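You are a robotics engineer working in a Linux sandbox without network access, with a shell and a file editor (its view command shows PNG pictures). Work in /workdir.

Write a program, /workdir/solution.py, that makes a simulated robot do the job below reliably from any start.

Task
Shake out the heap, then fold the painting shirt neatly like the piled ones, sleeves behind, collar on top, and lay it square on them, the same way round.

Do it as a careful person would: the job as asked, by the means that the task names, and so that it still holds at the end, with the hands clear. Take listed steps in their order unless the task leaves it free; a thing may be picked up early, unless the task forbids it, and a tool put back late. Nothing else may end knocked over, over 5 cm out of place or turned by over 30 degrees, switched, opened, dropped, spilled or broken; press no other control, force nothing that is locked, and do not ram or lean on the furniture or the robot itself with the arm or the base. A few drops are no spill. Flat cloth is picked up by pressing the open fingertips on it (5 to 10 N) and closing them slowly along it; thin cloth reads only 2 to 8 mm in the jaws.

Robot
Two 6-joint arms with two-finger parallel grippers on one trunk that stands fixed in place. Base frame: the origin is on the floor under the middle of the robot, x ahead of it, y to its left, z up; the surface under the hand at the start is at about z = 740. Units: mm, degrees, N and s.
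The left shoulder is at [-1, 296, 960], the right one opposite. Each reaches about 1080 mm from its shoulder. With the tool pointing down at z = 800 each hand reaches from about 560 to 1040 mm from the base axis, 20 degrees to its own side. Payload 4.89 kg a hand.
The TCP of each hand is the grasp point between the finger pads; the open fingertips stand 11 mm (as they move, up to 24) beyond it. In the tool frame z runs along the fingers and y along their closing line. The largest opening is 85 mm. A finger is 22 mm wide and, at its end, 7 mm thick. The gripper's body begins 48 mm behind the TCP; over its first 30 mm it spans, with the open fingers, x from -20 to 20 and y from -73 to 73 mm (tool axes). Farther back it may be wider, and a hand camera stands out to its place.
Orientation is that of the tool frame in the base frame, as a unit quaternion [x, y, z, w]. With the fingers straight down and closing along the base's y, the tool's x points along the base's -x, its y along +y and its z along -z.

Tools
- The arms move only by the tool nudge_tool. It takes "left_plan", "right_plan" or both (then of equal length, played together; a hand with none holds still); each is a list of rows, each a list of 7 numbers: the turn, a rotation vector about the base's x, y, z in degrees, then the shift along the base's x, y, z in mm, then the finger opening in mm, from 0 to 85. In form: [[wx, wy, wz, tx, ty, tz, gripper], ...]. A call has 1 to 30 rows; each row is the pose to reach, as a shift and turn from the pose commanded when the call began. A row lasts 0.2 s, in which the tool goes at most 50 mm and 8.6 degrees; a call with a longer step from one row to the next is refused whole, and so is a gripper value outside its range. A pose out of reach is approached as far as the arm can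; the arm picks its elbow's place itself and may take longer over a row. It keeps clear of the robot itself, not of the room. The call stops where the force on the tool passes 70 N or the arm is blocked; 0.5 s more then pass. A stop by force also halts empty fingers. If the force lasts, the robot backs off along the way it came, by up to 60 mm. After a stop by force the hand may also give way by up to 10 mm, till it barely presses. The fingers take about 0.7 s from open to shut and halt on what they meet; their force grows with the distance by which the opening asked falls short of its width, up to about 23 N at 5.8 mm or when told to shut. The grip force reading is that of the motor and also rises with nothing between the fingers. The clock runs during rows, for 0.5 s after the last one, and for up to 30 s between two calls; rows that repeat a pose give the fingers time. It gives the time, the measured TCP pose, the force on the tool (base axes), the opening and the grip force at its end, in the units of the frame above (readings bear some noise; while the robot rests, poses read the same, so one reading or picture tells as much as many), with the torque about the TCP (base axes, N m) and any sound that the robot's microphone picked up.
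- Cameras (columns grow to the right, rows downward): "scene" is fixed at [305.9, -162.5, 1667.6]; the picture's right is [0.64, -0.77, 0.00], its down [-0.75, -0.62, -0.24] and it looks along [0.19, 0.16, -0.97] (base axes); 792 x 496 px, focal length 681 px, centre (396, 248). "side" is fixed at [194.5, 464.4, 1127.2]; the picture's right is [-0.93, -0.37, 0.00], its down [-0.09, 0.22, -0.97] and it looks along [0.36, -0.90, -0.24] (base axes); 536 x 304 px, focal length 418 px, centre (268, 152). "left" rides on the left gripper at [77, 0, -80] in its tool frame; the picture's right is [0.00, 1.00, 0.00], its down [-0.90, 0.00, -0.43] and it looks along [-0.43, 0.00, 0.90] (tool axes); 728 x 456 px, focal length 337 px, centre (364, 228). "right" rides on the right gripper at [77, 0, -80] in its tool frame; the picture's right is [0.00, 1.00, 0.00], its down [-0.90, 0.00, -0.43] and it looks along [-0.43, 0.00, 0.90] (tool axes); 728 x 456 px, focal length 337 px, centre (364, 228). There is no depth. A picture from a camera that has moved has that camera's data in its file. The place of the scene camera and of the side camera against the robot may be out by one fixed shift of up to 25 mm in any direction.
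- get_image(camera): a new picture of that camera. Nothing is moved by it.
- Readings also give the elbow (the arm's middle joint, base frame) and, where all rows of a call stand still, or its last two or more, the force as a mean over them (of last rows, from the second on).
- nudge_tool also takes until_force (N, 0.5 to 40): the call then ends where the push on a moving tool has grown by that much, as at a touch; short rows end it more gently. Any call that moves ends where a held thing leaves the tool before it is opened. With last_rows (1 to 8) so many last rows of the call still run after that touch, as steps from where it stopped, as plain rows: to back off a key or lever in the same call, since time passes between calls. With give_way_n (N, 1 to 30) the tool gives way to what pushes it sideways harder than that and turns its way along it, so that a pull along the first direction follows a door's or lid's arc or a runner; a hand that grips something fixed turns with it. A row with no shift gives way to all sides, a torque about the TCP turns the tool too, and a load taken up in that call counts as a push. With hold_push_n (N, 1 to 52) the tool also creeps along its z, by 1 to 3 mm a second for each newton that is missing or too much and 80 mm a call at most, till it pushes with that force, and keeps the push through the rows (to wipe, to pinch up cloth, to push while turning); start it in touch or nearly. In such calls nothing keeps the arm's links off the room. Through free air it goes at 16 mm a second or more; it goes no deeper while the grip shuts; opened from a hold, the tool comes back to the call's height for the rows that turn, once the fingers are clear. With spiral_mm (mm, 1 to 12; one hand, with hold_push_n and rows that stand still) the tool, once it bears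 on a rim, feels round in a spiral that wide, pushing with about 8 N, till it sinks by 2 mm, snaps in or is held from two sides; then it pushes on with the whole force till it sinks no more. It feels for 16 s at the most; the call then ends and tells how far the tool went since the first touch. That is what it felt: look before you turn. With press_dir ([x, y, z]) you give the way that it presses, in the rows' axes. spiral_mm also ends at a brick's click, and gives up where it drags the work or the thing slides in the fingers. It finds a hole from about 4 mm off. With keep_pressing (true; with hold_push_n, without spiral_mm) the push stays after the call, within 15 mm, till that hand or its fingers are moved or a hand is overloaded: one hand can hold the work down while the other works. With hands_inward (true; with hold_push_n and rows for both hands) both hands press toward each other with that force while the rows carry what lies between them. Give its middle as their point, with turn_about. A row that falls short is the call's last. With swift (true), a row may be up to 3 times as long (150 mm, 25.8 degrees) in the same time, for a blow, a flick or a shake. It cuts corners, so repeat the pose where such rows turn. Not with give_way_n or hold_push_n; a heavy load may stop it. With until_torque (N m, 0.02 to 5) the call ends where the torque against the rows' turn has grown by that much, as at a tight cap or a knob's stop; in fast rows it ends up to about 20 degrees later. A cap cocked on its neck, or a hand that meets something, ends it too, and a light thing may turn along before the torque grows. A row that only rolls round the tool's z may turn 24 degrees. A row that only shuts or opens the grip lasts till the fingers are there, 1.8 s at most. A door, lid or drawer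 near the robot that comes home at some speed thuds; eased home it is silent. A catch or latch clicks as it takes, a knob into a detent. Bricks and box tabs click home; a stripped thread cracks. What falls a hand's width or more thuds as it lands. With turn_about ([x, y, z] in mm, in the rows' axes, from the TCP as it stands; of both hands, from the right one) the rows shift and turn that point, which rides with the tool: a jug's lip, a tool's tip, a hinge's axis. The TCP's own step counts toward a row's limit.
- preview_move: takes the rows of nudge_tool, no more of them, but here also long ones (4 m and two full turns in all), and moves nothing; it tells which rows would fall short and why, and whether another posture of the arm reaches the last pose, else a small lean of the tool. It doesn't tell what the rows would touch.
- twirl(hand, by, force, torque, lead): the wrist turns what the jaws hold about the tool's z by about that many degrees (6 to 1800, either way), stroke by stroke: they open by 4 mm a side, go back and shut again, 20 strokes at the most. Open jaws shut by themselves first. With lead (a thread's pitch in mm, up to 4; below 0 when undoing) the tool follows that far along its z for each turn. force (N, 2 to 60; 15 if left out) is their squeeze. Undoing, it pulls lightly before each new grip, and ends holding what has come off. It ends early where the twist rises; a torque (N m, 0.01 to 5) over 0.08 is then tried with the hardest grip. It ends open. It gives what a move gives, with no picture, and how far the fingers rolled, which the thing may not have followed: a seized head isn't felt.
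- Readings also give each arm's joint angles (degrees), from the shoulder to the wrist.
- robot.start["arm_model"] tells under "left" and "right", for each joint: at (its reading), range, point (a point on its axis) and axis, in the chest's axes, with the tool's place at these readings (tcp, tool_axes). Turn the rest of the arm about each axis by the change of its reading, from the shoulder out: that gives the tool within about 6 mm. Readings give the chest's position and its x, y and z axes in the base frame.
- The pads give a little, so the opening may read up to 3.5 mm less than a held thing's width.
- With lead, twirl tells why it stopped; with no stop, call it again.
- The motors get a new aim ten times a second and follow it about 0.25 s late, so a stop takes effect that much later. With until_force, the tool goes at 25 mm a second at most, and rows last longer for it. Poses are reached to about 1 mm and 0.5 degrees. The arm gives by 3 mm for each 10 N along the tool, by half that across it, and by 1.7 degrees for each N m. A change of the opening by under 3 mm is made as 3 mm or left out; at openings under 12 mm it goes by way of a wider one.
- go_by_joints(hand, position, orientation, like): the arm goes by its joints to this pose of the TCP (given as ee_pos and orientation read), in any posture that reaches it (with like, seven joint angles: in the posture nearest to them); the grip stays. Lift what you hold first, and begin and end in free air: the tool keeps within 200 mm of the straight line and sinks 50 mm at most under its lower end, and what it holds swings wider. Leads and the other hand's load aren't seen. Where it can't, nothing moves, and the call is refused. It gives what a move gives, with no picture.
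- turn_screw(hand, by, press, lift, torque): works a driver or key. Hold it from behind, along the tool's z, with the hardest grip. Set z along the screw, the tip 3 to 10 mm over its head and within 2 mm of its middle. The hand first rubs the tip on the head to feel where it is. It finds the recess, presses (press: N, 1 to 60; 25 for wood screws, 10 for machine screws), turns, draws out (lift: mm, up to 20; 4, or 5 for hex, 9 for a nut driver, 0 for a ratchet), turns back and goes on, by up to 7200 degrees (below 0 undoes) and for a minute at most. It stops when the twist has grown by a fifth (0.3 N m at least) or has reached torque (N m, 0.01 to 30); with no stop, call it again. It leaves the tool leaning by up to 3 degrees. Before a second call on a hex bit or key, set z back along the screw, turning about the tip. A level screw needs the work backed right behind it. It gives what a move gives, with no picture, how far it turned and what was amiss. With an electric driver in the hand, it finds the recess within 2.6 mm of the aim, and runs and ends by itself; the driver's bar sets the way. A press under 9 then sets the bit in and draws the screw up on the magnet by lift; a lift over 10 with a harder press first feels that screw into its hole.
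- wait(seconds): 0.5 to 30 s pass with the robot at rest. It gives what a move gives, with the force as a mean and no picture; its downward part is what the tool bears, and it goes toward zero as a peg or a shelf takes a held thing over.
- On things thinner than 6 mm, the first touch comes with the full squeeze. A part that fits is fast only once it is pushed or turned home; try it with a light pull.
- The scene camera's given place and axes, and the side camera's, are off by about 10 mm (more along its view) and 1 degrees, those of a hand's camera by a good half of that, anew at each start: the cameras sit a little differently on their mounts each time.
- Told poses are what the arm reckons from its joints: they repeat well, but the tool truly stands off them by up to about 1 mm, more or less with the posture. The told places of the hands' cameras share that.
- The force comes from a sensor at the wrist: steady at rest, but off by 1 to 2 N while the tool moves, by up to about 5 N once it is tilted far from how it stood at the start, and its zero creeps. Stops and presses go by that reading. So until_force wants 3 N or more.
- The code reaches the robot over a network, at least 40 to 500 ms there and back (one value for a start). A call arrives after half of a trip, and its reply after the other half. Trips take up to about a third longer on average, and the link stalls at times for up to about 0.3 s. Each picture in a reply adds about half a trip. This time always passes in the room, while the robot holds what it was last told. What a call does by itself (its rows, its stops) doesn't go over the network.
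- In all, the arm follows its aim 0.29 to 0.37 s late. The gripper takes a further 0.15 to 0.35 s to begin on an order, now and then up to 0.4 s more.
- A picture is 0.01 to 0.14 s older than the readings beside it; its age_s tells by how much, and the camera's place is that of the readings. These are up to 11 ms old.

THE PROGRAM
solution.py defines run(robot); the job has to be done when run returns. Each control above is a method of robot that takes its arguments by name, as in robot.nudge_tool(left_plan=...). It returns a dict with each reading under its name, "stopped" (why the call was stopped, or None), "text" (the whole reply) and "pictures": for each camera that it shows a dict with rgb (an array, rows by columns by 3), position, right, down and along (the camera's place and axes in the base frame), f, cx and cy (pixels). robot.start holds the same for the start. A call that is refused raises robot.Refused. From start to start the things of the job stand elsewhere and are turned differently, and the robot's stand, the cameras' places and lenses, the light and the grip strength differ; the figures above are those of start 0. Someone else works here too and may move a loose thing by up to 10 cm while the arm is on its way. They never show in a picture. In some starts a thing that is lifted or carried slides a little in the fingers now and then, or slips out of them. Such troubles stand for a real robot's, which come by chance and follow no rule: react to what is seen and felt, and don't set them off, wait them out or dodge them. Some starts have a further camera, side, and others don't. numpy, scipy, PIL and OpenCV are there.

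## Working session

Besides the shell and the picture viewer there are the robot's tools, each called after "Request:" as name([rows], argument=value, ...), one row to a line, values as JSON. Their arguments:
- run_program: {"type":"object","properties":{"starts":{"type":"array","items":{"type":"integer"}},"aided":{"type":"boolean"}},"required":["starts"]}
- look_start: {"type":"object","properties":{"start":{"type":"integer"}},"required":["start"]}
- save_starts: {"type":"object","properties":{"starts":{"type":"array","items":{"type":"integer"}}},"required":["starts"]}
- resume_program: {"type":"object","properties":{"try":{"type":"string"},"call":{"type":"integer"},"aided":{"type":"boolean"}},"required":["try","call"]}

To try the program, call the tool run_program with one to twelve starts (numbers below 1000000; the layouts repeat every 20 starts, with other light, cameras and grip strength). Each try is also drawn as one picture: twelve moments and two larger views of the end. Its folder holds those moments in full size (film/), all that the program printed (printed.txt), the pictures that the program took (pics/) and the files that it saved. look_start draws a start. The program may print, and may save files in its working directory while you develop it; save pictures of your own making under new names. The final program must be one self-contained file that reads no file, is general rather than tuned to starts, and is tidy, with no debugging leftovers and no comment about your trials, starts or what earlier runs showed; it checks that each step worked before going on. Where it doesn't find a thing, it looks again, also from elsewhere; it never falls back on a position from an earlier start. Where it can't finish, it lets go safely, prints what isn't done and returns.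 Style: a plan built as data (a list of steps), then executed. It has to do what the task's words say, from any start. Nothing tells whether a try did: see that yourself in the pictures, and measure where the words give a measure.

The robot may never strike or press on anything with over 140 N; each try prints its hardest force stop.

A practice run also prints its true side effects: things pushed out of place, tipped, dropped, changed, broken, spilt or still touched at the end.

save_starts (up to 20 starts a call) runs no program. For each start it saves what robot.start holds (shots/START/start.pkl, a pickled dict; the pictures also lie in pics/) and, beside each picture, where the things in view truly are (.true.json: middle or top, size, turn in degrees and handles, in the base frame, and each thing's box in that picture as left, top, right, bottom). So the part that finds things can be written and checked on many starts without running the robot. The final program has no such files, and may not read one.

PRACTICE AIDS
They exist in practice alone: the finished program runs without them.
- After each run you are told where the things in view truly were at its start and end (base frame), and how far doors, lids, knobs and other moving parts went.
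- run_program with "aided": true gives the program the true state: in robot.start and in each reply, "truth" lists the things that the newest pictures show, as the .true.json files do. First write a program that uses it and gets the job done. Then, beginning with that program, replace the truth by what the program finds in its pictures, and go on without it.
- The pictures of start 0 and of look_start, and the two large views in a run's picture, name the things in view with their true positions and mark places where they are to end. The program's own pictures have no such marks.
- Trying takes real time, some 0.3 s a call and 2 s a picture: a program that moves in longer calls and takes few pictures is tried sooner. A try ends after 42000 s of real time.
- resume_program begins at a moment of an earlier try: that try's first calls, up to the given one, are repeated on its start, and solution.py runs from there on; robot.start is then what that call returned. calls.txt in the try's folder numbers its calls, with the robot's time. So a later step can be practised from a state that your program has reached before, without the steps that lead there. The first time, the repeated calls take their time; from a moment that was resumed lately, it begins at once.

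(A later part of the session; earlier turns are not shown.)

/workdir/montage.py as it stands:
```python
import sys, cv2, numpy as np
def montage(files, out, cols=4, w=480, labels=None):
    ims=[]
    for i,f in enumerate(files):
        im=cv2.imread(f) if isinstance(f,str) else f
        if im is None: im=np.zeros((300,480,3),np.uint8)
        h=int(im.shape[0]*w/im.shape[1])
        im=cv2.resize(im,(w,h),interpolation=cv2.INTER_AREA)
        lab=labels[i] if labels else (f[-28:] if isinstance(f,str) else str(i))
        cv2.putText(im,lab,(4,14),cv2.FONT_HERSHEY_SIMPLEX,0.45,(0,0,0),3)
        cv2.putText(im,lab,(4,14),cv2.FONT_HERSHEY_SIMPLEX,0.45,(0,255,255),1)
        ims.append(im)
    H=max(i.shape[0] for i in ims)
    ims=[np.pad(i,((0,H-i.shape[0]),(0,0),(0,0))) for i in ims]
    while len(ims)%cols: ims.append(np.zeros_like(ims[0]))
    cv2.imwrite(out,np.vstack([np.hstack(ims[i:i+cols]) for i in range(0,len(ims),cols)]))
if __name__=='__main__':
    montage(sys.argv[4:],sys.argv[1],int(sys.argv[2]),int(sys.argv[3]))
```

```bash
cd /workdir && for n in 50 59 76; do echo "#### $n"; sed -n '/have the pile in reach/,$p' runs/027_start$n/log.txt | grep -v preview | sed -e 's/stopped in //; s/the force on the tool passed its limit//; s/the force on the tool changed by as much as was asked; the//; s/l:\[430, 370, 98[01], 0, 0, 0\] F[^g]*g[0-9.]*//' | cut -c1-190 | head -34; done
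```

```text
#### 50
== have the pile in reach of both hands 168.8
   truth [[306, 44, 747], [317, -48, 756], [413, -35, 755], [390, 35, 756]] [294, -3, 744] 0.3 779.0
   pile [495.5, -517.4] -14.4 775.3
   choice (15, ((45, 10), (42, 10), 45))
   off by [10.2, 83.6] 15.0
[pressed] t=179.1 row 6 (right hand):   l:[431, 369, 980, 0, 0, 0] F[0.2, 0.4, 0.1] g85.3 r:[385, -489, 768, 76, 0, 0] F[0.0, 1.5, 0.2] g85.3
[slid] t=182.8   r:[396, -407, 761, 90, 0, 0] F[-0.6, -4.3, 14.6] g85.7
   truth [[306, 44, 747], [317, -48, 756], [413, -35, 755], [390, 35, 756]] [294, -3, 744] 0.3 779.0
   pile [509.1, -407.2] -0.0 775.3
   off by [0.2, 1.8] 0.6
== lay the shirt on the pile 186.4
   choice 35
[pinched] t=198.4  l:[343, 80, 746, -101, -35, 7] F[-0.4, -0.1, 7.0] g5.2 r:[344, -86, 746, 102, -35, -8] F[-0.5, 2.2, 6.6] g6.7
[pinched] t=203.2  l:[350, 79, 745, -101, -34, 7] F[1.0, -1.4, 7.9] g4.4 r:[344, -86, 746, 102, -35, -8] F[-0.5, 2.4, 6.6] g6.7
[pinched] t=207.3  l:[357, 77, 746, -101, -35, 7] F[0.1, -1.0, 8.0] g4.8 r:[343, -86, 746, 102, -35, -8] F[-0.8, 2.4, 6.7] g6.7
[taut] t=212.0 row 4 (left hand):  c l:[495, 84, 961, -90, 0, 10] F[-0.2, -1.5, -0.8] g4.8 r:[496, -91, 984, 91, 0, -10] F[-0.8, 2.7, 0.4] g6.3
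   choice ((45, 10), (42, 10), 45)
[laid] t=220.9  l:[444, -325, 792, -87, 42, 11] F[-1.0, -0.2, 1.9] g4.8 r:[459, -490, 792, 86, 42, -11] F[-0.3, -0.4, 1.8] g6.3
== check that it lies square 226.4
   truth [[506, -359, 796], [480, -451, 800], [375, -442, 797], [399, -368, 791]] [479, -406, 800] 0.3 825.0
   stacked [156.5, 3.1, -4.1, 22.0] [5.2, 219.1, -94.0, 97.2]
== have the pile back in its place 228.6
   off by [-10.0, -81.7] -14.4
[pressed] t=235.3 row 8 (right hand):    r:[395, -408, 778, 90, 0, 0] F[-0.1, 0.3, 5.0] g85.7
[slid] t=238.8   r:[385, -488, 774, 75, 0, 0] F[0.2, 5.4, 13.7] g86.3
   truth [[507, -453, 795], [466, -535, 800], [365, -513, 795], [403, -446, 788]] [465, -503, 812] 0.3 820.0
   pile [503.4, -502.1] -9.1 775.3
   off by [-5.7, -4.8] -5.4
[pressed] t=248.7 row 8 (right hand):    r:[391, -485, 777, 81, 0, 0] F[-0.3, 0.0, 5.1] g85.3
[slid] t=250.7   r:[385, -488, 774, 76, 0, 0] F[0.3, 3.5, 12.6] g86.3
[STOPPED] t=251.8 row 2 (right hand): the held thing left the tool; the commanded pose is now the  r:[384, -488, 860, 76, 0, 1] F[0.3, 1.1, -0.2] g85.3
TROUBLE have the pile back in its place (row 2 (right hand): the held thing left the tool; the commanded pose is now the measured one)
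== have the pile back in its place 257.0
   off by [-5.7, -4.8] -5.4
#### 59
== have the pile in reach of both hands 227.6
   truth [[308, 38, 751], [321, -61, 751], [400, -44, 751], [417, 27, 750]] [289, -10, 743] 0.3 779.0
   pile [477.0, -685.1] -26.9 775.3
   choice (35, ((45, 10), (42, 10), 45))
   off by [31.8, 191.3] 35.0
[pressed] t=237.6 row 6 (right hand):   l:[430, 369, 981, 0, 0, 0] F[0.4, -0.4, 0.4] g85.1 r:[376, -634, 764, 63, 0, 0] F[-0.8, 1.0, 6.6] g85.7
[slid] t=243.4  l:[430, 369, 981, 0, 0, 0] F[0.6, -0.5, 0.2] g85.1 r:[407, -444, 762, 98, 0, 0] F[-0.6, -5.3, 15.2] g85.7
   truth [[308, 38, 751], [321, -61, 751], [400, -44, 751], [417, 27, 750]] [289, -10, 743] 0.3 779.0
   pile [519.0, -426.4] 8.2 775.3
   off by [1.0, 0.9] -0.2
== lay the shirt on the pile 246.7
   choice 35
[pinched] t=259.1  l:[338, 74, 747, -100, -35, 6] F[0.9, -1.1, 7.5] g9.5 r:[341, -90, 746, 103, -35, -8] F[-0.7, 0.1, 6.3] g7.2
[taut] t=263.7 row 4 (right hand):   l:[488, 85, 983, -89, 0, 10] F[0.2, -1.5, -0.2] g8.5 r:[493, -94, 985, 91, 1, -10] F[-0.7, 1.9, -0.1] g6.5
   choice ((45, 10), (42, 10), 45)
[laid] t=272.6  l:[458, -350, 794, -78, 40, 17] F[2.1, -0.1, 3.9] g8.5 r:[483, -517, 792, 95, 43, -5] F[-0.7, -0.9, 2.3] g6.5
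== check that it lies square 277.9
   truth [[498, -384, 791], [499, -482, 790], [407, -485, 799], [386, -402, 800]] [505, -426, 785] 0.3 818.0
   stacked [145.3, 8.2, -3.2, 22.0] [-1.0, 222.3, -96.2, 97.1]
== have the pile back in its place 280.0
   off by [-30.8, -190.4] -35.2
[pressed] t=286.4 row 8 (right hand):    r:[406, -443, 776, 98, 0, 0] F[-0.2, -0.3, 5.6] g85.7
[slid] t=292.1   r:[376, -633, 773, 63, 0, 0] F[1.1, 5.4, 14.2] g87.1
[STOPPED] t=293.3 row 2 (right hand): the held thing left the tool; the commanded pose is now the  r:[375, -633, 858, 63, -1, 0] F[-0.6, -0.2, 0.4] g85.1
TROUBLE have the pile back in its place (row 2 (right hand): the held thing left the tool; the commanded pose is now the measured one)
== have the pile back in its place 298.5
   off by [-30.8, -190.4] -35.2
[pressed] t=304.7   r:[406, -443, 760, 98, 0, 0] F[-0.2, 0.5, 1.0] g85.1
[STOPPED] t=307.7 row 13 (right hand):  at 88 N (the readin  r:[394, -510, 727, 86, 0, 0] F[-0.7, -0.3, 1.4] g85.1
TROUBLE have the pile back in its place (row 13 (right hand):  at 88 N (the readings are from after the stop); the commanded pose is now the measured one)
[STOPPED] t=310.3 row 6 (right hand): the held thing left the tool; the commanded pose is now the  r:[395, -509, 773, 86, 0, 0] F[0.2, 0.3, 0.3] g23.9
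TROUBLE have the pile back in its place (row 6 (right hand): the held thing left the tool; the commanded pose is now the measured one)
== have the pile back in its place 314.5
   off by [-30.8, -190.4] -35.2
#### 76
== have the pile in reach of both hands 257.1
   truth [[320, 51, 751], [314, -54, 753], [402, -29, 754], [396, 46, 755]] [286, 0, 742] 0.3 778.0
   pile [529.9, -650.6] -7.9 774.7
   choice (25, ((45, 10), (42, 10), 45))
   off by [-11.3, 139.1] 25.0
[pressed] t=268.4 row 6 (right hand):   l:[430, 370, 979, 0, 0, 0] F[0.6, 0.4, 0.4] g85.2 r:[417, -636, 768, 82, 0, 0] F[0.0, -0.5, -0.3] g84.8
[slid] t=273.2  l:[430, 370, 979, 0, 0, 0] F[-0.3, 0.0, -0.3] g85.2 r:[406, -498, 762, 107, 0, 0] F[1.1, -7.3, 13.3] g85.6
   truth [[320, 51, 751], [314, -54, 753], [402, -29, 754], [396, 46, 755]] [286, 0, 742] 0.3 778.0
   pile [513.9, -463.2] 17.1 774.7
   off by [0.8, 1.1] 0.0
== lay the shirt on the pile 277.1
   choice 35
[pinched] t=287.1  l:[342, 91, 748, -101, -35, 7] F[3.9, -0.7, 8.4] g7.6 r:[342, -85, 749, 102, -35, -7] F[0.6, -1.1, 5.7] g6.8
[taut] t=291.9 row 4 (left hand):  c l:[493, 99, 983, -91, 1, 10] F[1.1, -2.8, -0.7] g6.8 r:[493, -92, 984, 91, 0, -10] F[0.0, 2.0, -0.4] g6.8
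   choice ((45, 10), (42, 10), 45)
[laid] t=301.6  l:[434, -391, 793, -69, 37, 23] F[-1.6, -1.5, 6.2] g7.2 r:[487, -565, 793, 103, 43, 2] F[-3.8, -0.1, 5.4] g6.8
== check that it lies square 307.3
   truth [[463, -425, 794], [505, -525, 791], [403, -531, 793], [382, -454, 790]] [498, -471, 790] 0.3 819.0
   stacked [154.5, 1.1, 1.5, 22.0] [7.3, 224.1, -101.7, 105.2]
== have the pile back in its place 309.8
   off by [12.0, -138.0] -25.0
[pressed] t=316.7 row 8 (right hand):    r:[405, -498, 775, 107, 0, 0] F[-0.3, 0.4, 4.2] g85.2
[slid] t=321.3   r:[417, -634, 772, 82, 0, 0] F[-0.2, 6.0, 14.6] g86.8
[STOPPED] t=322.7 row 2 (right hand): the held thing left the tool; the commanded pose is now the  r:[417, -635, 856, 82, -1, 0] F[-0.1, -0.6, 0.2] g84.8
TROUBLE have the pile back in its place (row 2 (right hand): the held thing left the tool; the commanded pose is now the measured one)
== have the pile back in its place 328.0
   off by [12.0, -138.0] -25.0
[pressed] t=334.6   r:[404, -497, 760, 107, 0, 0] F[0.1, -0.8, 0.7] g85.2
[STOPPED] t=338.3 row 15 (right hand):  at 84 N (the readin  r:[413, -590, 727, 90, 0, 0] F[-0.9, 1.0, 4.0] g85.6
TROUBLE have the pile back in its place (row 15 (right hand):  at 84 N (the readings are from after the stop); the commanded pose is now the measured one)
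[STOPPED] t=341.4 row 1 (right hand): the held thing left the tool; the commanded pose is now the  r:[413, -591, 740, 90, 0, 0] F[0.1, 1.8, 6.0] g23.6
TROUBLE have the pile back in its place (row 1 (right hand): the held thing left the tool; the commanded pose is now the measured one)
== have the pile back in its place 345.9
   off by [12.0, -138.0] -25.0
```

```bash
cd /workdir && python3 - <<'EOF'
from montage import montage
import glob
fs=sorted(glob.glob('runs/027_*/final*.jpg'))
montage(fs,'tmp/m.png',4,400,[f.split('_')[1] for f in fs])
print(fs)
EOF
for n in 73 27; do echo "#### $n"; sed -n '/fold in the left/,$p' runs/027_start$n/log.txt | grep -v preview | sed -e 's/stopped in //; s/the force on the tool passed its limit//; s/the force on the tool changed by as much as was asked; the//; s/ F\[[^]]*\]//g' | cut -c1-190 | head -50; done
```

```text
['runs/027_start27/final1.jpg', 'runs/027_start50/final1.jpg', 'runs/027_start59/final1.jpg', 'runs/027_start73/final1.jpg', 'runs/027_start76/final1.jpg']
#### 73
== fold in the left side 88.1
   side 1 [116.3, 201.0] [420.2, 162.0]
   choice 35
[pinched] t=99.9  l:[704, 150, 744, 1, 0, 35] g2.9 r:[400, 184, 746, 1, -1, 35] g2.3
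   choice 35
[folded] t=104.8  l:[706, 42, 753, 1, 0, -35] g2.3 r:[402, -8, 759, 1, 0, -35] g2.0
   truth [[721, 32, 759], [726, -157, 748], [424, -161, 748], [411, 17, 761]] [297, -5, 742] 0.8 770.0
   truth [[721, 32, 759], [726, -157, 748], [424, -161, 748], [411, 17, 761]] [297, -5, 742] 0.8 770.0
   frame [287.1, -4.4] -179.5 437.1
   edges [[92, 91, 91, 90, 90, 93, 93, 94, 94, 94, 93, 93, 94]]
== fold in the right side 116.2
   side -1 [118.0, -194.0] [424.4, -157.2]
   choice 35
[pinched] t=127.0  l:[408, -184, 743, 1, 0, -35] g0.0 r:[712, -143, 744, 1, 0, -35] g2.3
[pinched] t=130.1  l:[408, -177, 743, 1, 0, -35] g0.0 r:[712, -143, 744, 1, 0, -35] g2.3
[pinched] t=133.5  l:[408, -170, 743, 0, 0, -35] g1.7 r:[712, -143, 744, 1, 0, -35] g2.3
   choice 35
[folded] t=137.7  l:[405, -5, 758, 0, 0, 35] g1.7 r:[712, -49, 752, 0, 0, 35] g2.3
   truth [[721, 32, 758], [721, -41, 755], [431, -34, 757], [412, 35, 758]] [297, -5, 742] 0.6 786.0
   frame [287.2, -4.4] -179.7 437.8
   edges [[92, 91, 91, 90, 90, 93, 94, 95, 94, 94, 94, 95, 95], [91, 95, 96, 97, 97, 99, 99, 99, 99, 98, 96, 95, 94]]
== fold the hem up to the collar 146.3
   choice 35
[pinched] t=156.4  l:[714, 74, 745, -78, 34, 7] g2.9 r:[715, -79, 744, 79, 35, -7] g2.9
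   choice 35
[folded] t=161.4  l:[324, 75, 762, -92, -35, 7] g2.3 r:[326, -84, 763, 92, -35, -8] g2.3
   truth [[307, 38, 747], [311, -48, 746], [423, -33, 755], [399, 32, 752]] [295, -8, 742] 0.3 778.0
   frame [284.1, -6.3] -178.5 227.3
   edges [[103, 101, 100, 100, 100, 99], [92, 95, 97, 97, 99, 100]]
== have the pile in reach of both hands 169.1
   truth [[307, 38, 747], [311, -48, 746], [423, -33, 755], [399, 32, 752]] [295, -8, 742] 0.3 778.0
   pile [461.2, -476.1] 21.4 775.1
   choice (0, ((45, 10), (42, 10), 45))
== lay the shirt on the pile 171.8
   choice 35
[pinched] t=184.2  l:[340, 83, 748, -100, -35, 6] g7.2 r:[344, -85, 747, 103, -34, -8] g7.2
[taut] t=188.8 row 4 (left hand):  c l:[491, 93, 983, -89, 0, 10] g6.4 r:[496, -87, 983, 92, 0, -10] g6.7
   choice ((45, 10), (42, 10), 45)
[laid] t=198.6  l:[383, -410, 793, -65, 35, 25] g6.7 r:[445, -569, 793, 108, 43, 5] g6.7
== check that it lies square 204.1
   truth [[429, -439, 797], [467, -515, 794], [343, -555, 798], [332, -492, 793]] [441, -483, 787] 0.3 821.0
   stacked [155.7, -0.9, 1.7, 22.0] [5.9, 217.3, -102.8, 102.0]
== have the pile back in its place 206.3
== clear the hands 206.3
#### 27
== fold in the left side 179.4
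   side 1 [118.2, 192.5] [412.6, 158.5]
   choice 35
[pinched] t=193.6  l:[706, 139, 744, -1, 1, 35] g2.2 r:[414, 177, 743, -1, 0, 12] g3.7
   choice 35
[folded] t=198.3  l:[706, 40, 754, -1, -1, -35] g2.2 r:[411, 8, 758, -1, 0, -35] g3.7
   truth [[715, 42, 758], [716, -156, 747], [433, -191, 747], [422, 32, 758]] [303, 8, 743] 0.7 774.0
   truth [[715, 42, 758], [716, -156, 747], [433, -191, 747], [422, 32, 758]] [303, 8, 743] 0.7 774.0
   frame [291.3, 6.9] 178.8 429.0
   edges [[78, 79, 79, 78, 79, 81, 81, 83, 86, 88, 88, 87]]
== fold in the right side 210.2
   side -1 [116.4, -197.5] [410.6, -158.6]
   choice 35
[pinched] t=223.6  l:[405, -179, 743, -1, -1, -12] g4.4 r:[699, -145, 745, -1, 0, -35] g2.2
   choice 35
[folded] t=228.3  l:[408, 0, 759, -1, 1, 35] g4.1 r:[700, -46, 753, -1, 1, 35] g2.2
   truth [[713, 40, 758], [719, -42, 751], [437, -2, 776], [420, 46, 760]] [301, 2, 744] 0.5 784.0
   frame [288.8, 0.9] 179.1 429.3
   edges [[78, 80, 80, 79, 80, 81, 83, 85, 87, 89, 89, 90], [78, 82, 82, 81, 81, 81, 83, 85, 87, 88, 89, 89]]
== fold the hem up to the collar 237.4
   choice 35
[pinched] t=249.3  l:[714, 66, 748, -80, 35, 6] g3.3 r:[710, -77, 747, 78, 34, -7] g3.0
   choice 35
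[folded] t=255.0  l:[323, 75, 765, -93, -35, 9] g3.3 r:[322, -74, 765, 91, -35, -7] g2.2
   truth [[304, 47, 750], [307, -38, 751], [404, -3, 767], [402, 46, 756]] [284, 3, 744] 0.3 780.0
   frame [272.5, 1.6] 179.9 233.5
   edges [[94, 93, 93, 92, 90, 88], [96, 93, 91, 91, 90, 88]]
== have the pile in reach of both hands 261.9
   truth [[304, 47, 750], [307, -38, 751], [404, -3, 767], [402, 46, 756]] [284, 3, 744] 0.3 780.0
   pile [470.4, -474.0] -1.3 775.0
   choice (0, ((58, 10), (42, 20), 58))
== lay the shirt on the pile 265.6
   choice 35
[pinched] t=281.3  l:[338, 82, 746, -101, -35, 7] g5.9 r:[338, -78, 746, 101, -35, -7] g6.3
[taut] t=286.6 row 4 (left hand):  c l:[489, 88, 983, -90, 0, 10] g5.5 r:[488, -86, 983, 90, 1, -10] g4.8
   choice ((58, 10), (42, 20), 58)
[laid] t=297.4  l:[417, -389, 793, -84, 41, 21] g5.2 r:[413, -556, 793, 85, 42, -12] g4.8
== check that it lies square 303.6
   truth [[454, -434, 791], [446, -519, 791], [340, -480, 789], [339, -430, 791]] [457, -482, 783] 0.3 819.0
   stacked [148.1, -0.8, -3.5, 22.0] [-1.3, 222.4, -94.1, 92.8]
== have the pile back in its place 306.2
== clear the hands 306.2
```

View /workdir/tmp/m.png

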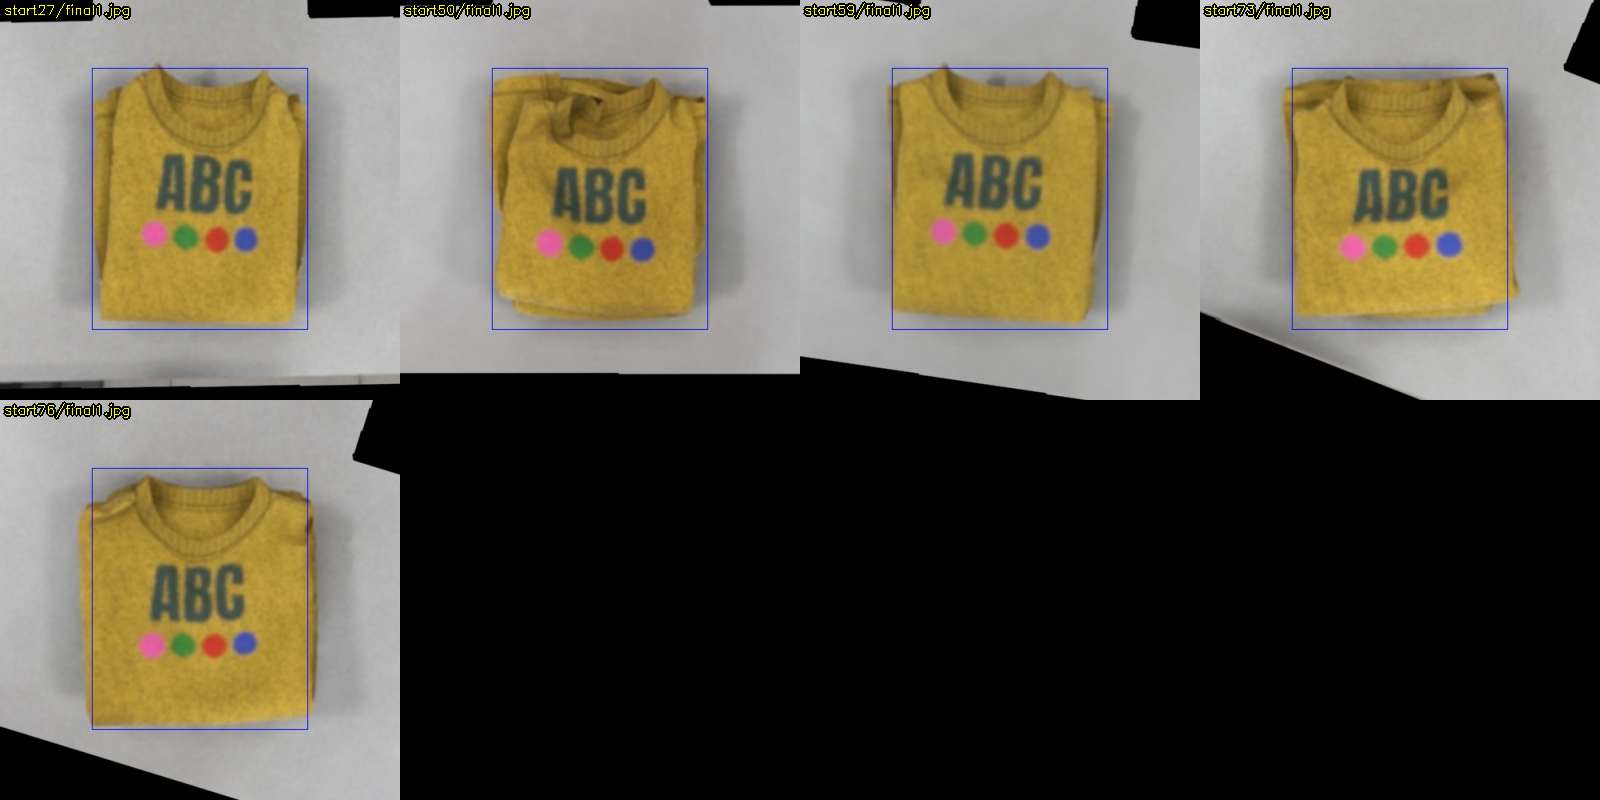

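```bash
cd /workdir && for n in 65 31; do echo "#### $n"; sed -n '/fold in the left/,$p' runs/027_start$n/log.txt | grep -v -E "preview|choice|truth" | sed -e 's/stopped in //; s/the force on the tool passed its limit//; s/the force on the tool changed by as much as was asked; the//; s/ F\[[^]]*\]//g' | cut -c1-170 | head -52; done
```

```text
#### 65
== fold in the left side 92.9
   side 1 [117.5, 192.9] [420.5, 159.7]
[pinched] t=104.2  l:[711, 144, 744, 1, 0, 35] g2.3 r:[408, 176, 745, 0, 0, 35] g2.0
[folded] t=108.2  l:[710, 44, 753, 0, 0, -35] g2.3 r:[408, 0, 759, 0, 0, -35] g2.0
   frame [291.2, -2.3] -179.8 434.9
   edges [[103, 104, 104, 101, 100, 101, 101, 101, 100, 99, 97, 94, 92]]
== fold in the right side 118.0
   side -1 [115.7, -193.5] [417.1, -157.4]
[pinched] t=127.9  l:[408, -182, 744, 0, 0, -35] g2.0 r:[709, -144, 744, 0, 0, -35] g2.0
[folded] t=131.9  l:[406, -4, 759, 0, 0, 35] g1.7 r:[709, -47, 752, 0, 0, 35] g2.0
   frame [290.8, -2.6] -179.9 435.2
   edges [[105, 106, 104, 102, 101, 102, 102, 102, 101, 100, 98, 96, 94], [94, 94, 93, 94, 93, 94, 93, 93, 94, 95, 95, 94, 94]]
== fold the hem up to the collar 139.7
[pinched] t=149.9  l:[715, 74, 748, -78, 34, 7] g3.2 r:[721, -79, 744, 79, 35, -7] g1.7
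[pinched] t=153.3  l:[715, 74, 748, -78, 34, 7] g3.2 r:[714, -76, 744, 79, 34, -7] g1.7
[pinched] t=156.6  l:[715, 74, 748, -78, 34, 7] g3.2 r:[707, -75, 745, 79, 35, -7] g1.7
[folded] t=161.4  l:[329, 76, 763, -92, -35, 7] g2.9 r:[337, -82, 758, 92, -35, -7] g1.7
   frame [279.3, -8.4] -175.2 237.1
   edges [[104, 106, 104, 101, 101, 101], [96, 105, 115, 109, 101, 99]]
TROUBLE fold the hem up to the collar (the fold is not straight)
== shake the shirt out and spread it face down 169.4
   hem None 3.6
   ends [506.6, 109.7] [305.4, -98.7] -44.0
[pinched] t=186.4  l:[497, 100, 743, 46, 8, 9] g8.4 r:[315, -88, 744, 46, -8, -9] g3.5
[taut] t=193.2 row 4 (right hand):   l:[501, 157, 1105, 90, 0, 0] g4.9 r:[500, -157, 1105, 90, 0, 0] g3.2
[laid] t=199.8  l:[339, 153, 766, 90, 0, 0] g4.9 r:[339, -153, 767, 90, 0, 0] g3.2
   hem [[315.3, 126.3], [333.4, -173.7]] 1.6
   handed None -86.5
   ends [445.1, 83.3] [459.3, -166.8] 3.2
[pinched] t=215.7  l:[447, 69, 747, -86, -1, 12] g3.2 r:[459, -153, 745, -87, 1, -12] g3.5
[turned] t=221.7  l:[317, 1, 764, 0, -1, 0] g1.7 r:[725, 1, 761, 0, 1, 0] g2.3
   ends [769.4, 6.7] [385.2, 11.6] -90.7
[pinched] t=240.8  l:[755, 6, 743, -1, 12, 0] g2.9 r:[400, 12, 744, 0, -12, 0] g4.1
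[taut] t=249.6 row 9 (right hand):   l:[501, 243, 1106, 90, 0, 0] g2.9 r:[500, -243, 1105, 90, 0, 0] g3.5
[laid] t=256.2  l:[340, 239, 767, 90, 0, 0] g2.9 r:[340, -239, 767, 90, 0, 0] g3.5
   hem None 3.6
   ends [530.9, 60.4] [410.0, -216.6] -23.6
[pinched] t=272.2  l:[525, 48, 743, -114, 5, 11] g2.3 r:[416, -204, 744, 66, -5, -11] g2.9
[taut] t=280.7 row 11 (right hand):  l:[500, 226, 1107, -90, 0, 0] g2.3 r:[501, -226, 1106, 90, 0, 0] g2.9
[laid] t=287.3  l:[340, 222, 767, -90, 0, 0] g2.3 r:[339, -223, 766, 90, 0, 0] g2.9
   hem [[557.3, -165.6], [526.7, 169.8]] 3.4
   handed None 95.2
[pinched] t=304.5  l:[514, 157, 744, -85, 35, 3] g1.7 r:[544, -155, 744, 95, 35, 3] g2.0
[pinched] t=312.1  l:[507, 156, 743, -85, 34, 3] g2.0 r:[544, -155, 744, 95, 35, 3] g2.0
[taut] t=317.3  l:[500, 146, 1203, -90, 0, 0] g2.0 r:[500, -146, 1203, 90, 0, 0] g2.0
[laid] t=325.0  l:[710, 146, 751, -90, 38, 0] g2.0 r:[710, -146, 751, 90, 38, 0] g2.0
   hem [[450.1, -208.2], [714.0, -160.7]] 3.2
   handed [-0.9, -0.4] -169.8
   ends [712.1, 166.4] [265.5, -22.9] -67.0
[pinched] t=343.6  l:[700, 161, 743, -157, 11, 5] g3.5 r:[279, -17, 744, 23, -11, -5] g3.2
[turned] t=351.7  l:[309, -1, 762, 0, 0, 0] g3.2 r:[730, 0, 762, 180, 0, 0] g2.9
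   ends [744.4, 28.3] [283.5, 19.9] -89.0
#### 31
== fold in the left side 87.1
   side 1 [117.1, 197.0] [426.6, 157.6]
[pinched] t=97.8  l:[702, 135, 744, 3, -2, 35] g2.1 r:[392, 161, 743, 3, -1, 12] g3.1
[folded] t=101.8  l:[706, 39, 753, 3, 1, -35] g2.1 r:[400, -15, 759, 3, 2, -35] g2.8
   frame [280.2, -19.2] -178.3 430.1
   edges [[77, 78, 79, 79, 80, 82, 83, 84, 86, 88, 91, 92, 94]]
== fold in the right side 111.6
   side -1 [115.7, -187.8] [417.1, -158.8]
[pinched] t=122.2  l:[401, -189, 743, 1, 0, -12] g3.5 r:[701, -151, 745, 2, 1, -36] g2.4
[folded] t=126.2  l:[397, -31, 759, 2, -1, 35] g3.1 r:[698, -52, 753, 2, -1, 35] g2.4
   frame [279.7, -25.5] -177.7 429.7
   edges [[76, 78, 79, 79, 80, 81, 83, 84, 86, 88, 90, 92], [81, 82, 82, 84, 83, 83, 86, 89, 90, 91, 90, 91]]
== fold the hem up to the collar 134.3
[pinched] t=143.6  l:[702, 65, 746, -76, 34, 8] g2.8 r:[704, -82, 745, 81, 34, -5] g3.5
[folded] t=148.6  l:[308, 53, 763, -90, -35, 6] g2.8 r:[317, -101, 763, 94, -34, -9] g3.5
   frame [272.1, -23.7] -179.8 226.0
   edges [[99, 98, 96, 92, 91, 87], [95, 93, 92, 92, 91, 90]]
== have the pile in reach of both hands 154.5
   pile [505.1, -594.3] -30.1 774.6
   off by [42.4, 189.3] 35.0
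[pressed] t=163.6 row 6 (right hand):   l:[430, 370, 981, 0, 0, 0] g85.0 r:[407, -538, 768, 60, 0, 0] g85.0
[slid] t=169.3  l:[430, 370, 981, 0, 0, 0] g85.0 r:[448, -349, 762, 95, 0, 0] g85.8
   pile [561.9, -340.3] 4.2 774.6
   off by [0.8, 1.2] 0.6
== lay the shirt on the pile 172.5
[pinched] t=181.8  l:[329, 61, 746, -101, -34, 7] g4.9 r:[330, -103, 749, 101, -35, -7] g7.3
[pinched] t=185.7  l:[336, 60, 745, -101, -35, 7] g4.5 r:[330, -103, 749, 101, -35, -7] g7.3
[pinched] t=190.0  l:[344, 59, 744, -101, -35, 7] g3.8 r:[330, -103, 749, 101, -35, -7] g7.3
TROUBLE lay the shirt on the pile (the fingers missed the cloth)
   frame [272.9, -32.2] -176.5 219.6
== lay the shirt on the pile 197.1
[pinched] t=207.5  l:[330, 59, 745, -98, -35, 5] g4.5 r:[340, -105, 749, 105, -34, -10] g5.2
[pinched] t=215.0  l:[337, 58, 746, -97, -34, 5] g3.8 r:[346, -103, 746, 105, -34, -9] g6.3
[pinched] t=219.6  l:[344, 57, 746, -98, -35, 5] g3.8 r:[347, -104, 746, 105, -34, -9] g6.3
TROUBLE lay the shirt on the pile (the fingers missed the cloth)
   frame [269.1, -36.9] -173.6 219.6
== lay the shirt on the pile 226.9
[pinched] t=236.2  l:[328, 58, 745, -95, -35, 3] g4.5 r:[345, -105, 748, 108, -34, -11] g5.2
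[pinched] t=241.1  l:[336, 57, 745, -95, -35, 3] g3.8 r:[352, -104, 745, 108, -34, -11] g5.9
[pinched] t=245.8  l:[342, 56, 745, -95, -35, 3] g3.8 r:[352, -104, 745, 108, -34, -11] g5.9
TROUBLE lay the shirt on the pile (the fingers missed the cloth)
== shake the shirt out and spread it face down 250.3
   hem None 3.6
   ends [472.5, 73.8] [304.5, -127.6] -39.8
[pinched] t=267.2  l:[464, 63, 743, -130, 8, 10] g5.9 r:[313, -116, 745, 50, -8, -9] g3.5
[taut] t=273.6 row 4 (right hand):   l:[500, 140, 1106, -90, 0, 0] g4.9 r:[499, -139, 1106, 90, 0, 0] g3.1
[laid] t=280.1  l:[340, 136, 767, -90, 0, 0] g4.9 r:[339, -135, 767, 90, 0, 0] g3.1
   hem None 3.6
   ends [572.0, 156.6] [315.2, 148.2] -88.1
[pinched] t=298.4  l:[558, 155, 744, 2, 12, 1] g3.1 r:[329, 148, 747, 2, -12, -1] g0.3
TROUBLE shake the shirt out and spread it face down (the fingers missed the cloth)
== shake the shirt out and spread it face down 305.6
```

```bash
cd /workdir && for n in 76 50 59; do echo "#### $n"; sed -n '/fold in the left/,/have the pile in reach/p' runs/027_start$n/log.txt | grep -v -E "preview|choice|truth" | sed -e 's/stopped in //; s/the force on the tool passed its limit//; s/the force on the tool changed by as much as was asked; the//; s/ F\[[^]]*\]//g' | cut -c1-170 | head -52; done; echo; sed -n '/shake the/,/fold in the left/p' runs/027_start27/log.txt | grep -v -E "preview|choice" | sed -e 's/ F\[[^]]*\]//g' | cut -c1-150
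```

```text
#### 76
== fold in the left side 173.4
   side 1 [114.2, 194.6] [413.4, 160.5]
[pinched] t=185.6  l:[703, 143, 745, -1, 0, 36] g2.4 r:[405, 182, 744, -1, 0, 35] g1.6
[pinched] t=190.5  l:[703, 143, 745, -1, 0, 36] g2.4 r:[405, 173, 743, -1, 1, 36] g3.6
[folded] t=194.8  l:[701, 41, 753, -1, -1, -35] g2.4 r:[401, 4, 754, 0, 0, -36] g1.9
   frame [288.1, 3.4] 179.2 433.8
   edges [[104, 96, 95, 94, 94, 94, 94, 94, 94, 94, 94, 92, 91]]
== fold in the right side 205.4
   side -1 [115.5, -189.5] [421.4, -157.7]
[pinched] t=218.0  l:[402, -173, 743, 0, 0, -35] g1.9 r:[707, -146, 744, -1, -1, -35] g1.6
[pinched] t=221.5  l:[402, -173, 743, 0, 0, -35] g1.9 r:[708, -138, 744, -1, -1, -35] g1.9
[folded] t=225.7  l:[403, -4, 759, -1, 1, 35] g1.6 r:[709, -56, 752, -1, 1, 35] g1.9
   frame [288.1, 3.5] 178.6 434.0
   edges [[104, 97, 96, 95, 95, 95, 96, 96, 97, 97, 97, 96, 94], [96, 96, 96, 96, 95, 94, 95, 96, 97, 97, 97, 96, 95]]
== fold the hem up to the collar 234.9
[pinched] t=245.6  l:[716, 70, 746, -80, 35, 6] g2.4 r:[713, -84, 745, 77, 34, -8] g2.9
[folded] t=250.9  l:[325, 83, 763, -93, -35, 8] g2.4 r:[320, -78, 763, 91, -35, -6] g2.4
   frame [276.7, 1.7] -179.8 233.7
   edges [[103, 103, 101, 100, 100, 100], [100, 100, 101, 101, 100, 100]]
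== have the pile in reach of both hands 257.1
#### 50
== fold in the left side 98.2
   side 1 [114.4, 192.7] [421.4, 155.6]
[pinched] t=109.2  l:[709, 147, 744, 1, 0, 35] g2.3 r:[402, 179, 743, 0, 0, 22] g3.1
[folded] t=113.5  l:[710, 54, 752, 1, 1, -35] g2.3 r:[406, 11, 758, 1, 1, -35] g3.1
   frame [291.5, 5.9] 179.4 430.5
   edges [[81, 81, 82, 82, 83, 85, 87, 88, 89, 91, 92, 94, 96]]
== fold in the right side 123.7
   side -1 [116.4, -193.1] [412.7, -157.9]
[pinched] t=134.6  l:[407, -174, 744, 0, 0, -22] g3.1 r:[703, -141, 747, 0, 0, -35] g2.1
[folded] t=138.8  l:[408, -5, 759, -1, 0, 35] g3.1 r:[704, -44, 753, -1, 0, 35] g2.1
   frame [290.3, -4.2] -179.3 431.8
   edges [[80, 81, 81, 82, 83, 84, 86, 87, 88, 90, 91, 92, 94], [81, 82, 83, 84, 84, 84, 86, 90, 93, 94, 93, 92, 94]]
== fold the hem up to the collar 146.9
[pinched] t=157.3  l:[715, 77, 746, -78, 34, 7] g2.7 r:[715, -73, 745, 80, 35, -7] g2.7
[folded] t=162.5  l:[323, 75, 762, -92, -35, 7] g2.7 r:[327, -81, 763, 93, -35, -8] g2.3
   frame [282.7, -4.1] -179.5 229.3
   edges [[97, 97, 97, 94, 93, 91], [99, 96, 95, 95, 94, 91]]
== have the pile in reach of both hands 168.8
#### 59
== fold in the left side 157.2
   side 1 [119.6, 189.8] [415.7, 160.1]
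[pinched] t=168.8  l:[706, 144, 744, 0, 0, 35] g2.3 r:[410, 172, 745, 0, 0, 22] g4.9
[folded] t=172.9  l:[707, 41, 753, 0, 0, -35] g2.3 r:[410, 10, 759, 0, 0, -35] g4.3
   frame [292.5, -3.3] -179.4 427.4
   edges [[82, 82, 82, 80, 80, 81, 81, 82, 82, 84, 86, 88]]
== fold in the right side 183.8
   side -1 [114.6, -193.2] [410.7, -158.1]
[pinched] t=194.8  l:[410, -181, 744, 1, 0, -22] g2.3 r:[705, -143, 744, 1, 1, -35] g2.3
[folded] t=198.9  l:[408, -12, 758, 0, 0, 35] g2.3 r:[703, -45, 753, 0, 0, 35] g2.3
   frame [292.1, -9.8] -179.2 429.2
   edges [[84, 84, 84, 83, 84, 85, 85, 85, 85, 87, 89, 91], [82, 82, 82, 82, 82, 84, 86, 86, 87, 87, 90, 91]]
== fold the hem up to the collar 206.8
[pinched] t=216.5  l:[715, 68, 747, -78, 34, 7] g3.2 r:[715, -77, 745, 80, 35, -7] g2.9
[folded] t=221.6  l:[324, 67, 763, -91, -35, 7] g2.9 r:[328, -85, 762, 93, -35, -8] g2.9
   frame [280.1, -8.9] -178.7 228.1
   edges [[97, 94, 92, 91, 88, 87], [100, 94, 92, 89, 88, 87]]
== have the pile in reach of both hands 227.6

== shake the shirt out and spread it face down 29.2
   hem None 3.6
   ends [352.8, -15.5] [473.9, -227.0] 29.8
[pinched] t=49.2  l:[360, -28, 742, -60, -6, 11] g3.7 r:[467, -215, 743, 119, 6, -10] g2.2
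[taut] t=61.3 stopped in row 16 (right hand): the force on the tool changed by as much as was asked; the l:[501, 258, 1107, -90, 0, 0] g3.7 r:[501, -2
[laid] t=68.8  l:[339, 255, 767, -90, 0, 0] g3.7 r:[340, -255, 767, 90, 0, 0] g2.2
   truth [[548, 141, 752], [570, -172, 742], [350, -254, 752], [322, 195, 743]] [400, -26, 746] 0.6 775.0
   hem [[568.3, -169.2], [551.9, 137.2]] 0.7
   handed None 93.1
[pinched] t=89.6  l:[539, 124, 744, -87, 35, 2] g0.0 r:[555, -158, 747, 93, 35, 2] g1.9
[pinched] t=94.5  l:[533, 124, 744, -87, 35, 2] g0.0 r:[555, -158, 747, 93, 35, 2] g1.9
[pinched] t=102.7  l:[526, 124, 745, -87, 35, 2] g0.4 r:[555, -158, 747, 93, 35, 2] g1.9
TROUBLE shake the shirt out and spread it face down (the fingers missed the cloth)
== shake the shirt out and spread it face down 107.4
   truth [[528, 140, 747], [567, -170, 746], [350, -254, 752], [322, 195, 743]] [400, -26, 746] 0.6 775.0
   hem [[566.2, -167.6], [544.2, 124.9]] 1.6
   handed None 94.3
   ends [314.1, 210.5] [347.4, -272.0] 3.9
[pinched] t=120.6  l:[316, 188, 743, -86, -1, 12] g3.7 r:[346, -250, 742, 94, 1, -12] g3.3
[taut] t=127.7 stopped in row 5 (left hand): the force on the tool changed by as much as was asked; the c l:[500, 248, 1106, -90, 0, 0] g3.7 r:[501, -
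[laid] t=135.2  l:[340, 244, 767, -90, 0, 0] g3.7 r:[339, -244, 767, 90, 0, 0] g3.3
   truth [[564, 139, 742], [555, -157, 742], [333, -248, 746], [334, 213, 743]] [404, -11, 747] 0.6 772.0
   hem [[556.9, -163.8], [567.6, 137.7]] 1.3
   handed None 88.0
[pinched] t=155.2  l:[554, 126, 746, -92, 35, -1] g2.2 r:[549, -151, 746, 88, 35, -1] g2.2
[taut] t=161.5  l:[499, 146, 1203, -90, 0, 0] g2.2 r:[501, -146, 1203, 90, 0, 0] g1.9
[laid] t=169.8  l:[709, 146, 751, -90, 38, 0] g2.2 r:[710, -146, 751, 90, 38, 0] g1.9
   truth [[712, 158, 742], [719, -158, 746], [434, -191, 747], [423, 151, 741]] [302, 1, 743] 0.9 775.0
   truth [[712, 158, 742], [719, -158, 746], [434, -191, 747], [423, 151, 741]] [302, 1, 743] 0.9 775.0
   hem [[715.9, -159.9], [719.4, 149.4]] 0.5
   flat? [291.8, -0.5] 179.4 179.4 431.3 155.4 161.4 [201.4, 199.0]
== fold in the left side 179.4
```

```bash
cd /workdir && grep -n "def push" -B3 -A48 exp_prev.py | head -120; paste <(sed -n 28,46p runs/024_start1/calls.txt) <(sed -n 28,46p runs/027_start69/calls.txt)
```

```text
3-    pivot, up = pile.at(FOLDED_LENGTH / 2 + radius, 0), toward(heading(pile.up) + angle)
4-    return Frame(pivot + up * (FOLDED_LENGTH / 2 + radius), up)
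5-
6:def push(job, angle, lean, opening, aside):
7-    arms, side = job.arms, -np.sign(angle)
8-    short = 13 * (opening / 85) ** 2
9:    def pusher(share, gap, rise=0):
10-        pile = swung(job.pile, angle * share)
11-        out = pile.across * side
12-        s, c = np.sin(np.radians(lean)), np.cos(np.radians(lean))
13-        return pose(pile.at(FOLDED_LENGTH / 2 - aside, side * (FOLDED_WIDTH / 2 + 11 * c - short * s + gap)), TABLE + 3 + 11 * s - short * c + rise, heading(pile.up) + 90 * side, out * lean, opening)
14-    arms.fly(right=[changed(arms.pose('right'), z=max(960, arms.pose('right')[2])), pusher(0, 50, 170)])
15-    arms.move({'right': [pusher(0, 40, 30), pusher(0, 35)]})
16-    arms.say('ready')
17-    arms.move({'right': [pusher(s, 0) for s in np.linspace(0, 1, 7)]}, step=14, rest=1)
18-    arms.say('pushed'); arms.picture()
19-    arms.move({'right': [pusher(1, 40, 10), pusher(1, 50, 170)]})
20-
21-def drag(job, target, force, yaw, step):
22-    arms, pile = job.arms, job.pile
23-    def at(frame, rise):
24-        return pose(frame.at(FOLDED_LENGTH / 2, 0), 782 - 13 + rise, heading(frame.up) + yaw, opening=85)
25-    arms.fly(right=[changed(arms.pose('right'), z=max(960, arms.pose('right')[2])), at(pile, 80)])
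26-    arms.move({'right': at(pile, 5)})
27-    arms.move({'right': arms.pose('right')}, rest=2, hold_push_n=force, press_dir=[0, 0, -1])
28-    arms.say('ready')
29-    arms.move({'right': changed(at(target, 0), z=arms.pose('right')[2])}, step=step, turn=3, rest=1, hold_push_n=force, press_dir=[0, 0, -1])
30-    arms.say('pushed')
31-    arms.move({'right': changed(arms.pose('right'), rise=80)})
32-
33-def truth(job, frame):
34-    for t in job.arms.robot.get_image(camera='right').get('truth') or []:
35-        if 'folded' in t['name']:
36-            log('   T', t['centre'][2], frame.of(np.array(t['centre'][:2])) - (114.5, 0), wrap(t['yaw'] + 90 - heading(frame.up)))
37-
38-def run(robot):
39-    job = Job(robot); arms = job.arms
40-    k = [0, 5, 16, 19, 20, 25, 36, 39, 40, 45, 56, 59].index(job.n)
41-    for eye in ((490, -620),):
42-        job.park_left()
43-        job.set_pile(job.pile_dots(pose(eye, 1120, lean=(15, 0), opening=85))[1])
44-    for t in robot.get_image(camera='right')['truth']:
45-        if 'folded' in t['name'] and t['centre'][2] > 765:
46-            up = toward(t['yaw'] + 90); job.pile = Frame(np.array(t['centre'][:2]) + up * 114.5, up); job.pile_top = 775
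47-    old = job.pile
48-    truth(job, old)
49-    angle = (30, 40, 25, 30)[k % 4]
50-    want = swung(old, angle)
51-    try:
52-        for goal, a in ((want, angle), (old, -angle)):
53-            if k < 7:
54-                v = [(3, 90, 10), (6, 90, 10), (10, 90, 10), (15, 90, 10), (6, 0, 20), (10, 0, 20), (20, 0, 10)][k]
55-                drag(job, goal, *v)
56-            else:
57-                v = [(45, 85, 25), (30, 85, 25), (15, 85, 25), (45, 85, 0), (0, 85, 25)][k - 7]
28 25.6 s nudge_tool	28 26.7 s nudge_tool
29 25.7 s get_image	29 26.8 s preview_move
30 28.3 s nudge_tool	30 29.0 s nudge_tool
31 28.5 s preview_move	31 30.3 s nudge_tool
32 30.5 s nudge_tool	32 37.3 s nudge_tool
33 31.7 s nudge_tool	33 38.5 s nudge_tool
34 37.9 s nudge_tool	34 41.4 s nudge_tool
35 39.0 s nudge_tool	35 48.3 s nudge_tool
36 42.7 s nudge_tool	36 50.5 s nudge_tool
37 46.7 s nudge_tool	37 50.7 s preview_move
38 48.9 s nudge_tool	38 55.1 s nudge_tool
39 49.1 s preview_move	39 57.8 s nudge_tool
40 53.5 s nudge_tool	40 59.8 s nudge_tool
41 57.1 s nudge_tool	41 61.7 s nudge_tool
42 59.3 s nudge_tool	42 61.8 s get_image
43 61.1 s nudge_tool	43 64.1 s nudge_tool
44 61.2 s get_image	44 64.2 s preview_move
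45 63.4 s nudge_tool	45 65.9 s nudge_tool
46 63.7 s preview_move	46 67.1 s nudge_tool
```

```bash
cd /workdir && for n in 39 40 45 56 59; do echo "## $n"; cut -c1-170 runs/026_start$n/log.txt | sed -e 's/l:\[[^]]*\] F[^g]*g[0-9.]*//' | head -16; done; sed -n 46,50p runs/024_start1/calls.txt; sed -n 46,49p runs/027_start69/calls.txt
```

```text
## 39
   pile [470.5, -686.4] -27.4 777.0
   T 771.0 [-0.0, 0.0] 0.0
   T 750.0 [-6.5, 6.9] -2.0
[ready] t=9.7   r:[337, -760, 742, -118, -21, -40] F[-1.3, 0.4, 1.0] g85.3
[pushed] t=15.0   r:[437, -577, 745, -88, 1, -45] F[-2.0, -2.6, 6.2] g86.1
variant (45, 85, 25)
   pile [515.3, -483.7] 2.2 775.0
   T 771.0 [6.1, -5.1] 0.0
   T 750.0 [-4.7, -11.5] -3.0
[ready] t=25.1   r:[430, -355, 742, 92, -2, 45] F[1.5, -1.3, 1.0] g85.3
[pushed] t=30.4   r:[441, -563, 748, 62, 21, 40] F[3.1, 6.0, 14.4] g86.7
   truth [[497, -225, 741], [425, -232, 741], [368, -132, 741], [472, -306, 741]] [332, -206, 745] 0.2 814.0
variant (45, 85, 25)
   truth [[497, -225, 741], [425, -232, 741], [368, -132, 741], [472, -306, 741]] [332, -206, 745] 0.2 814.0
   pile [464.1, -677.9] -30.1 775.0
   T 771.0 [13.2, 7.7] -3.0
## 40
   pile [546.6, -669.0] -14.2 777.0
   T 771.0 [-0.0, 0.0] 0.0
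   T 750.0 [-9.7, 2.4] -3.0
[ready] t=8.2   r:[439, -782, 739, -104, -7, -29] F[0.0, 0.4, 0.0] g85.1
[pushed] t=13.3   r:[494, -580, 738, -74, 8, -29] F[-0.4, -1.1, 1.6] g85.1
variant (30, 85, 25)
   pile [537.9, -458.3] 18.9 775.0
   T 771.0 [5.4, -7.0] 3.0
   T 750.0 [-4.9, -3.8] 1.0
[ready] t=21.4   r:[431, -358, 738, 106, -8, 29] F[-0.1, -0.6, 0.0] g85.1
[pushed] t=26.5   r:[495, -558, 742, 76, 7, 29] F[-1.3, 5.4, 11.3] g86.0
variant (30, 85, 25)
   pile [541.4, -658.9] -10.7 775.0
   T 771.0 [8.5, 1.0] 3.0
   T 750.0 [-4.4, 3.2] 6.0
## 45
   pile [577.4, -730.9] -22.8 777.0
   T 771.0 [0.0, 0.0] 0.0
   T 750.0 [-6.6, 7.3] -3.0
[ready] t=8.9   r:[434, -823, 734, -113, -6, -14] F[0.5, -0.2, 0.9] g85.2
[pushed] t=15.4   r:[532, -574, 735, -74, 4, -15] F[0.4, -0.8, -0.4] g85.2
variant (15, 85, 25)
   pile [590.6, -448.2] 19.7 775.0
   T 771.0 [3.1, -6.1] 2.0
   T 750.0 [-7.5, -1.8] 1.0
[ready] t=24.6   r:[466, -345, 734, 106, -4, 15] F[-0.3, 0.9, 0.1] g85.2
[pushed] t=31.1   r:[531, -605, 734, 66, 6, 14] F[0.6, 0.3, 0.5] g85.2
variant (15, 85, 25)
   pile [566.9, -727.4] -24.5 775.0
   T 771.0 [10.3, 0.9] -2.0
   T 750.0 [5.1, 6.5] -3.0
## 56
   pile [530.4, -643.6] -8.0 777.0
   T 771.0 [-0.0, -0.0] 0.0
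   T 750.0 [-10.5, -2.6] -3.0
[ready] t=11.1   r:[399, -763, 742, -98, -6, -45] F[3.3, -2.2, -3.3] g85.3
[pushed] t=15.4   r:[433, -595, 744, -73, 13, -43] F[3.4, -2.7, -0.3] g85.3
variant (45, 85, 0)
   pile [511.1, -466.1] 19.9 775.0
   T 771.0 [6.2, -3.8] 3.0
   T 750.0 [-4.6, -6.1] 2.0
[ready] t=27.7   r:[368, -385, 742, 107, -13, 43] F[-3.7, 0.7, 0.8] g85.3
[pushed] t=32.0   r:[430, -543, 744, 82, 6, 45] F[-3.7, 3.9, 4.5] g86.0
variant (45, 85, 0)
   pile [516.5, -640.0] -10.3 775.0
   T 771.0 [17.1, 6.7] -3.0
   T 750.0 [5.4, 2.3] -1.0
## 59
   pile [482.3, -686.4] -26.8 777.0
   T 771.0 [-0.0, 0.0] 0.0
   T 750.0 [-6.5, 6.9] -2.0
[ready] t=8.3   r:[331, -771, 731, -118, 0, 0] F[-0.4, -0.3, 0.8] g85.1
[pushed] t=13.5   r:[437, -589, 731, -88, 0, 0] F[-0.1, -0.6, 0.1] g85.1
variant (0, 85, 25)
   pile [517.9, -472.0] 6.5 775.0
   T 771.0 [6.0, -2.1] 4.0
   T 750.0 [-6.0, -1.5] 1.0
[ready] t=21.8   r:[429, -342, 731, 92, 0, 0] F[-0.2, 0.5, 1.0] g85.1
[pushed] t=27.0   r:[445, -554, 731, 62, 0, 0] F[-0.7, 0.7, 0.0] g85.1
variant (0, 85, 25)
   pile [464.3, -681.6] -29.2 775.0
   T 771.0 [15.3, 3.2] -2.0
   T 750.0 [8.2, 4.7] -3.0
46 63.7 s preview_move
47 65.5 s nudge_tool
48 66.7 s nudge_tool
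49 69.3 s nudge_tool
50 70.5 s nudge_tool
46 67.1 s nudge_tool
47 69.7 s nudge_tool
48 73.3 s nudge_tool
49 75.3 s nudge_tool
```

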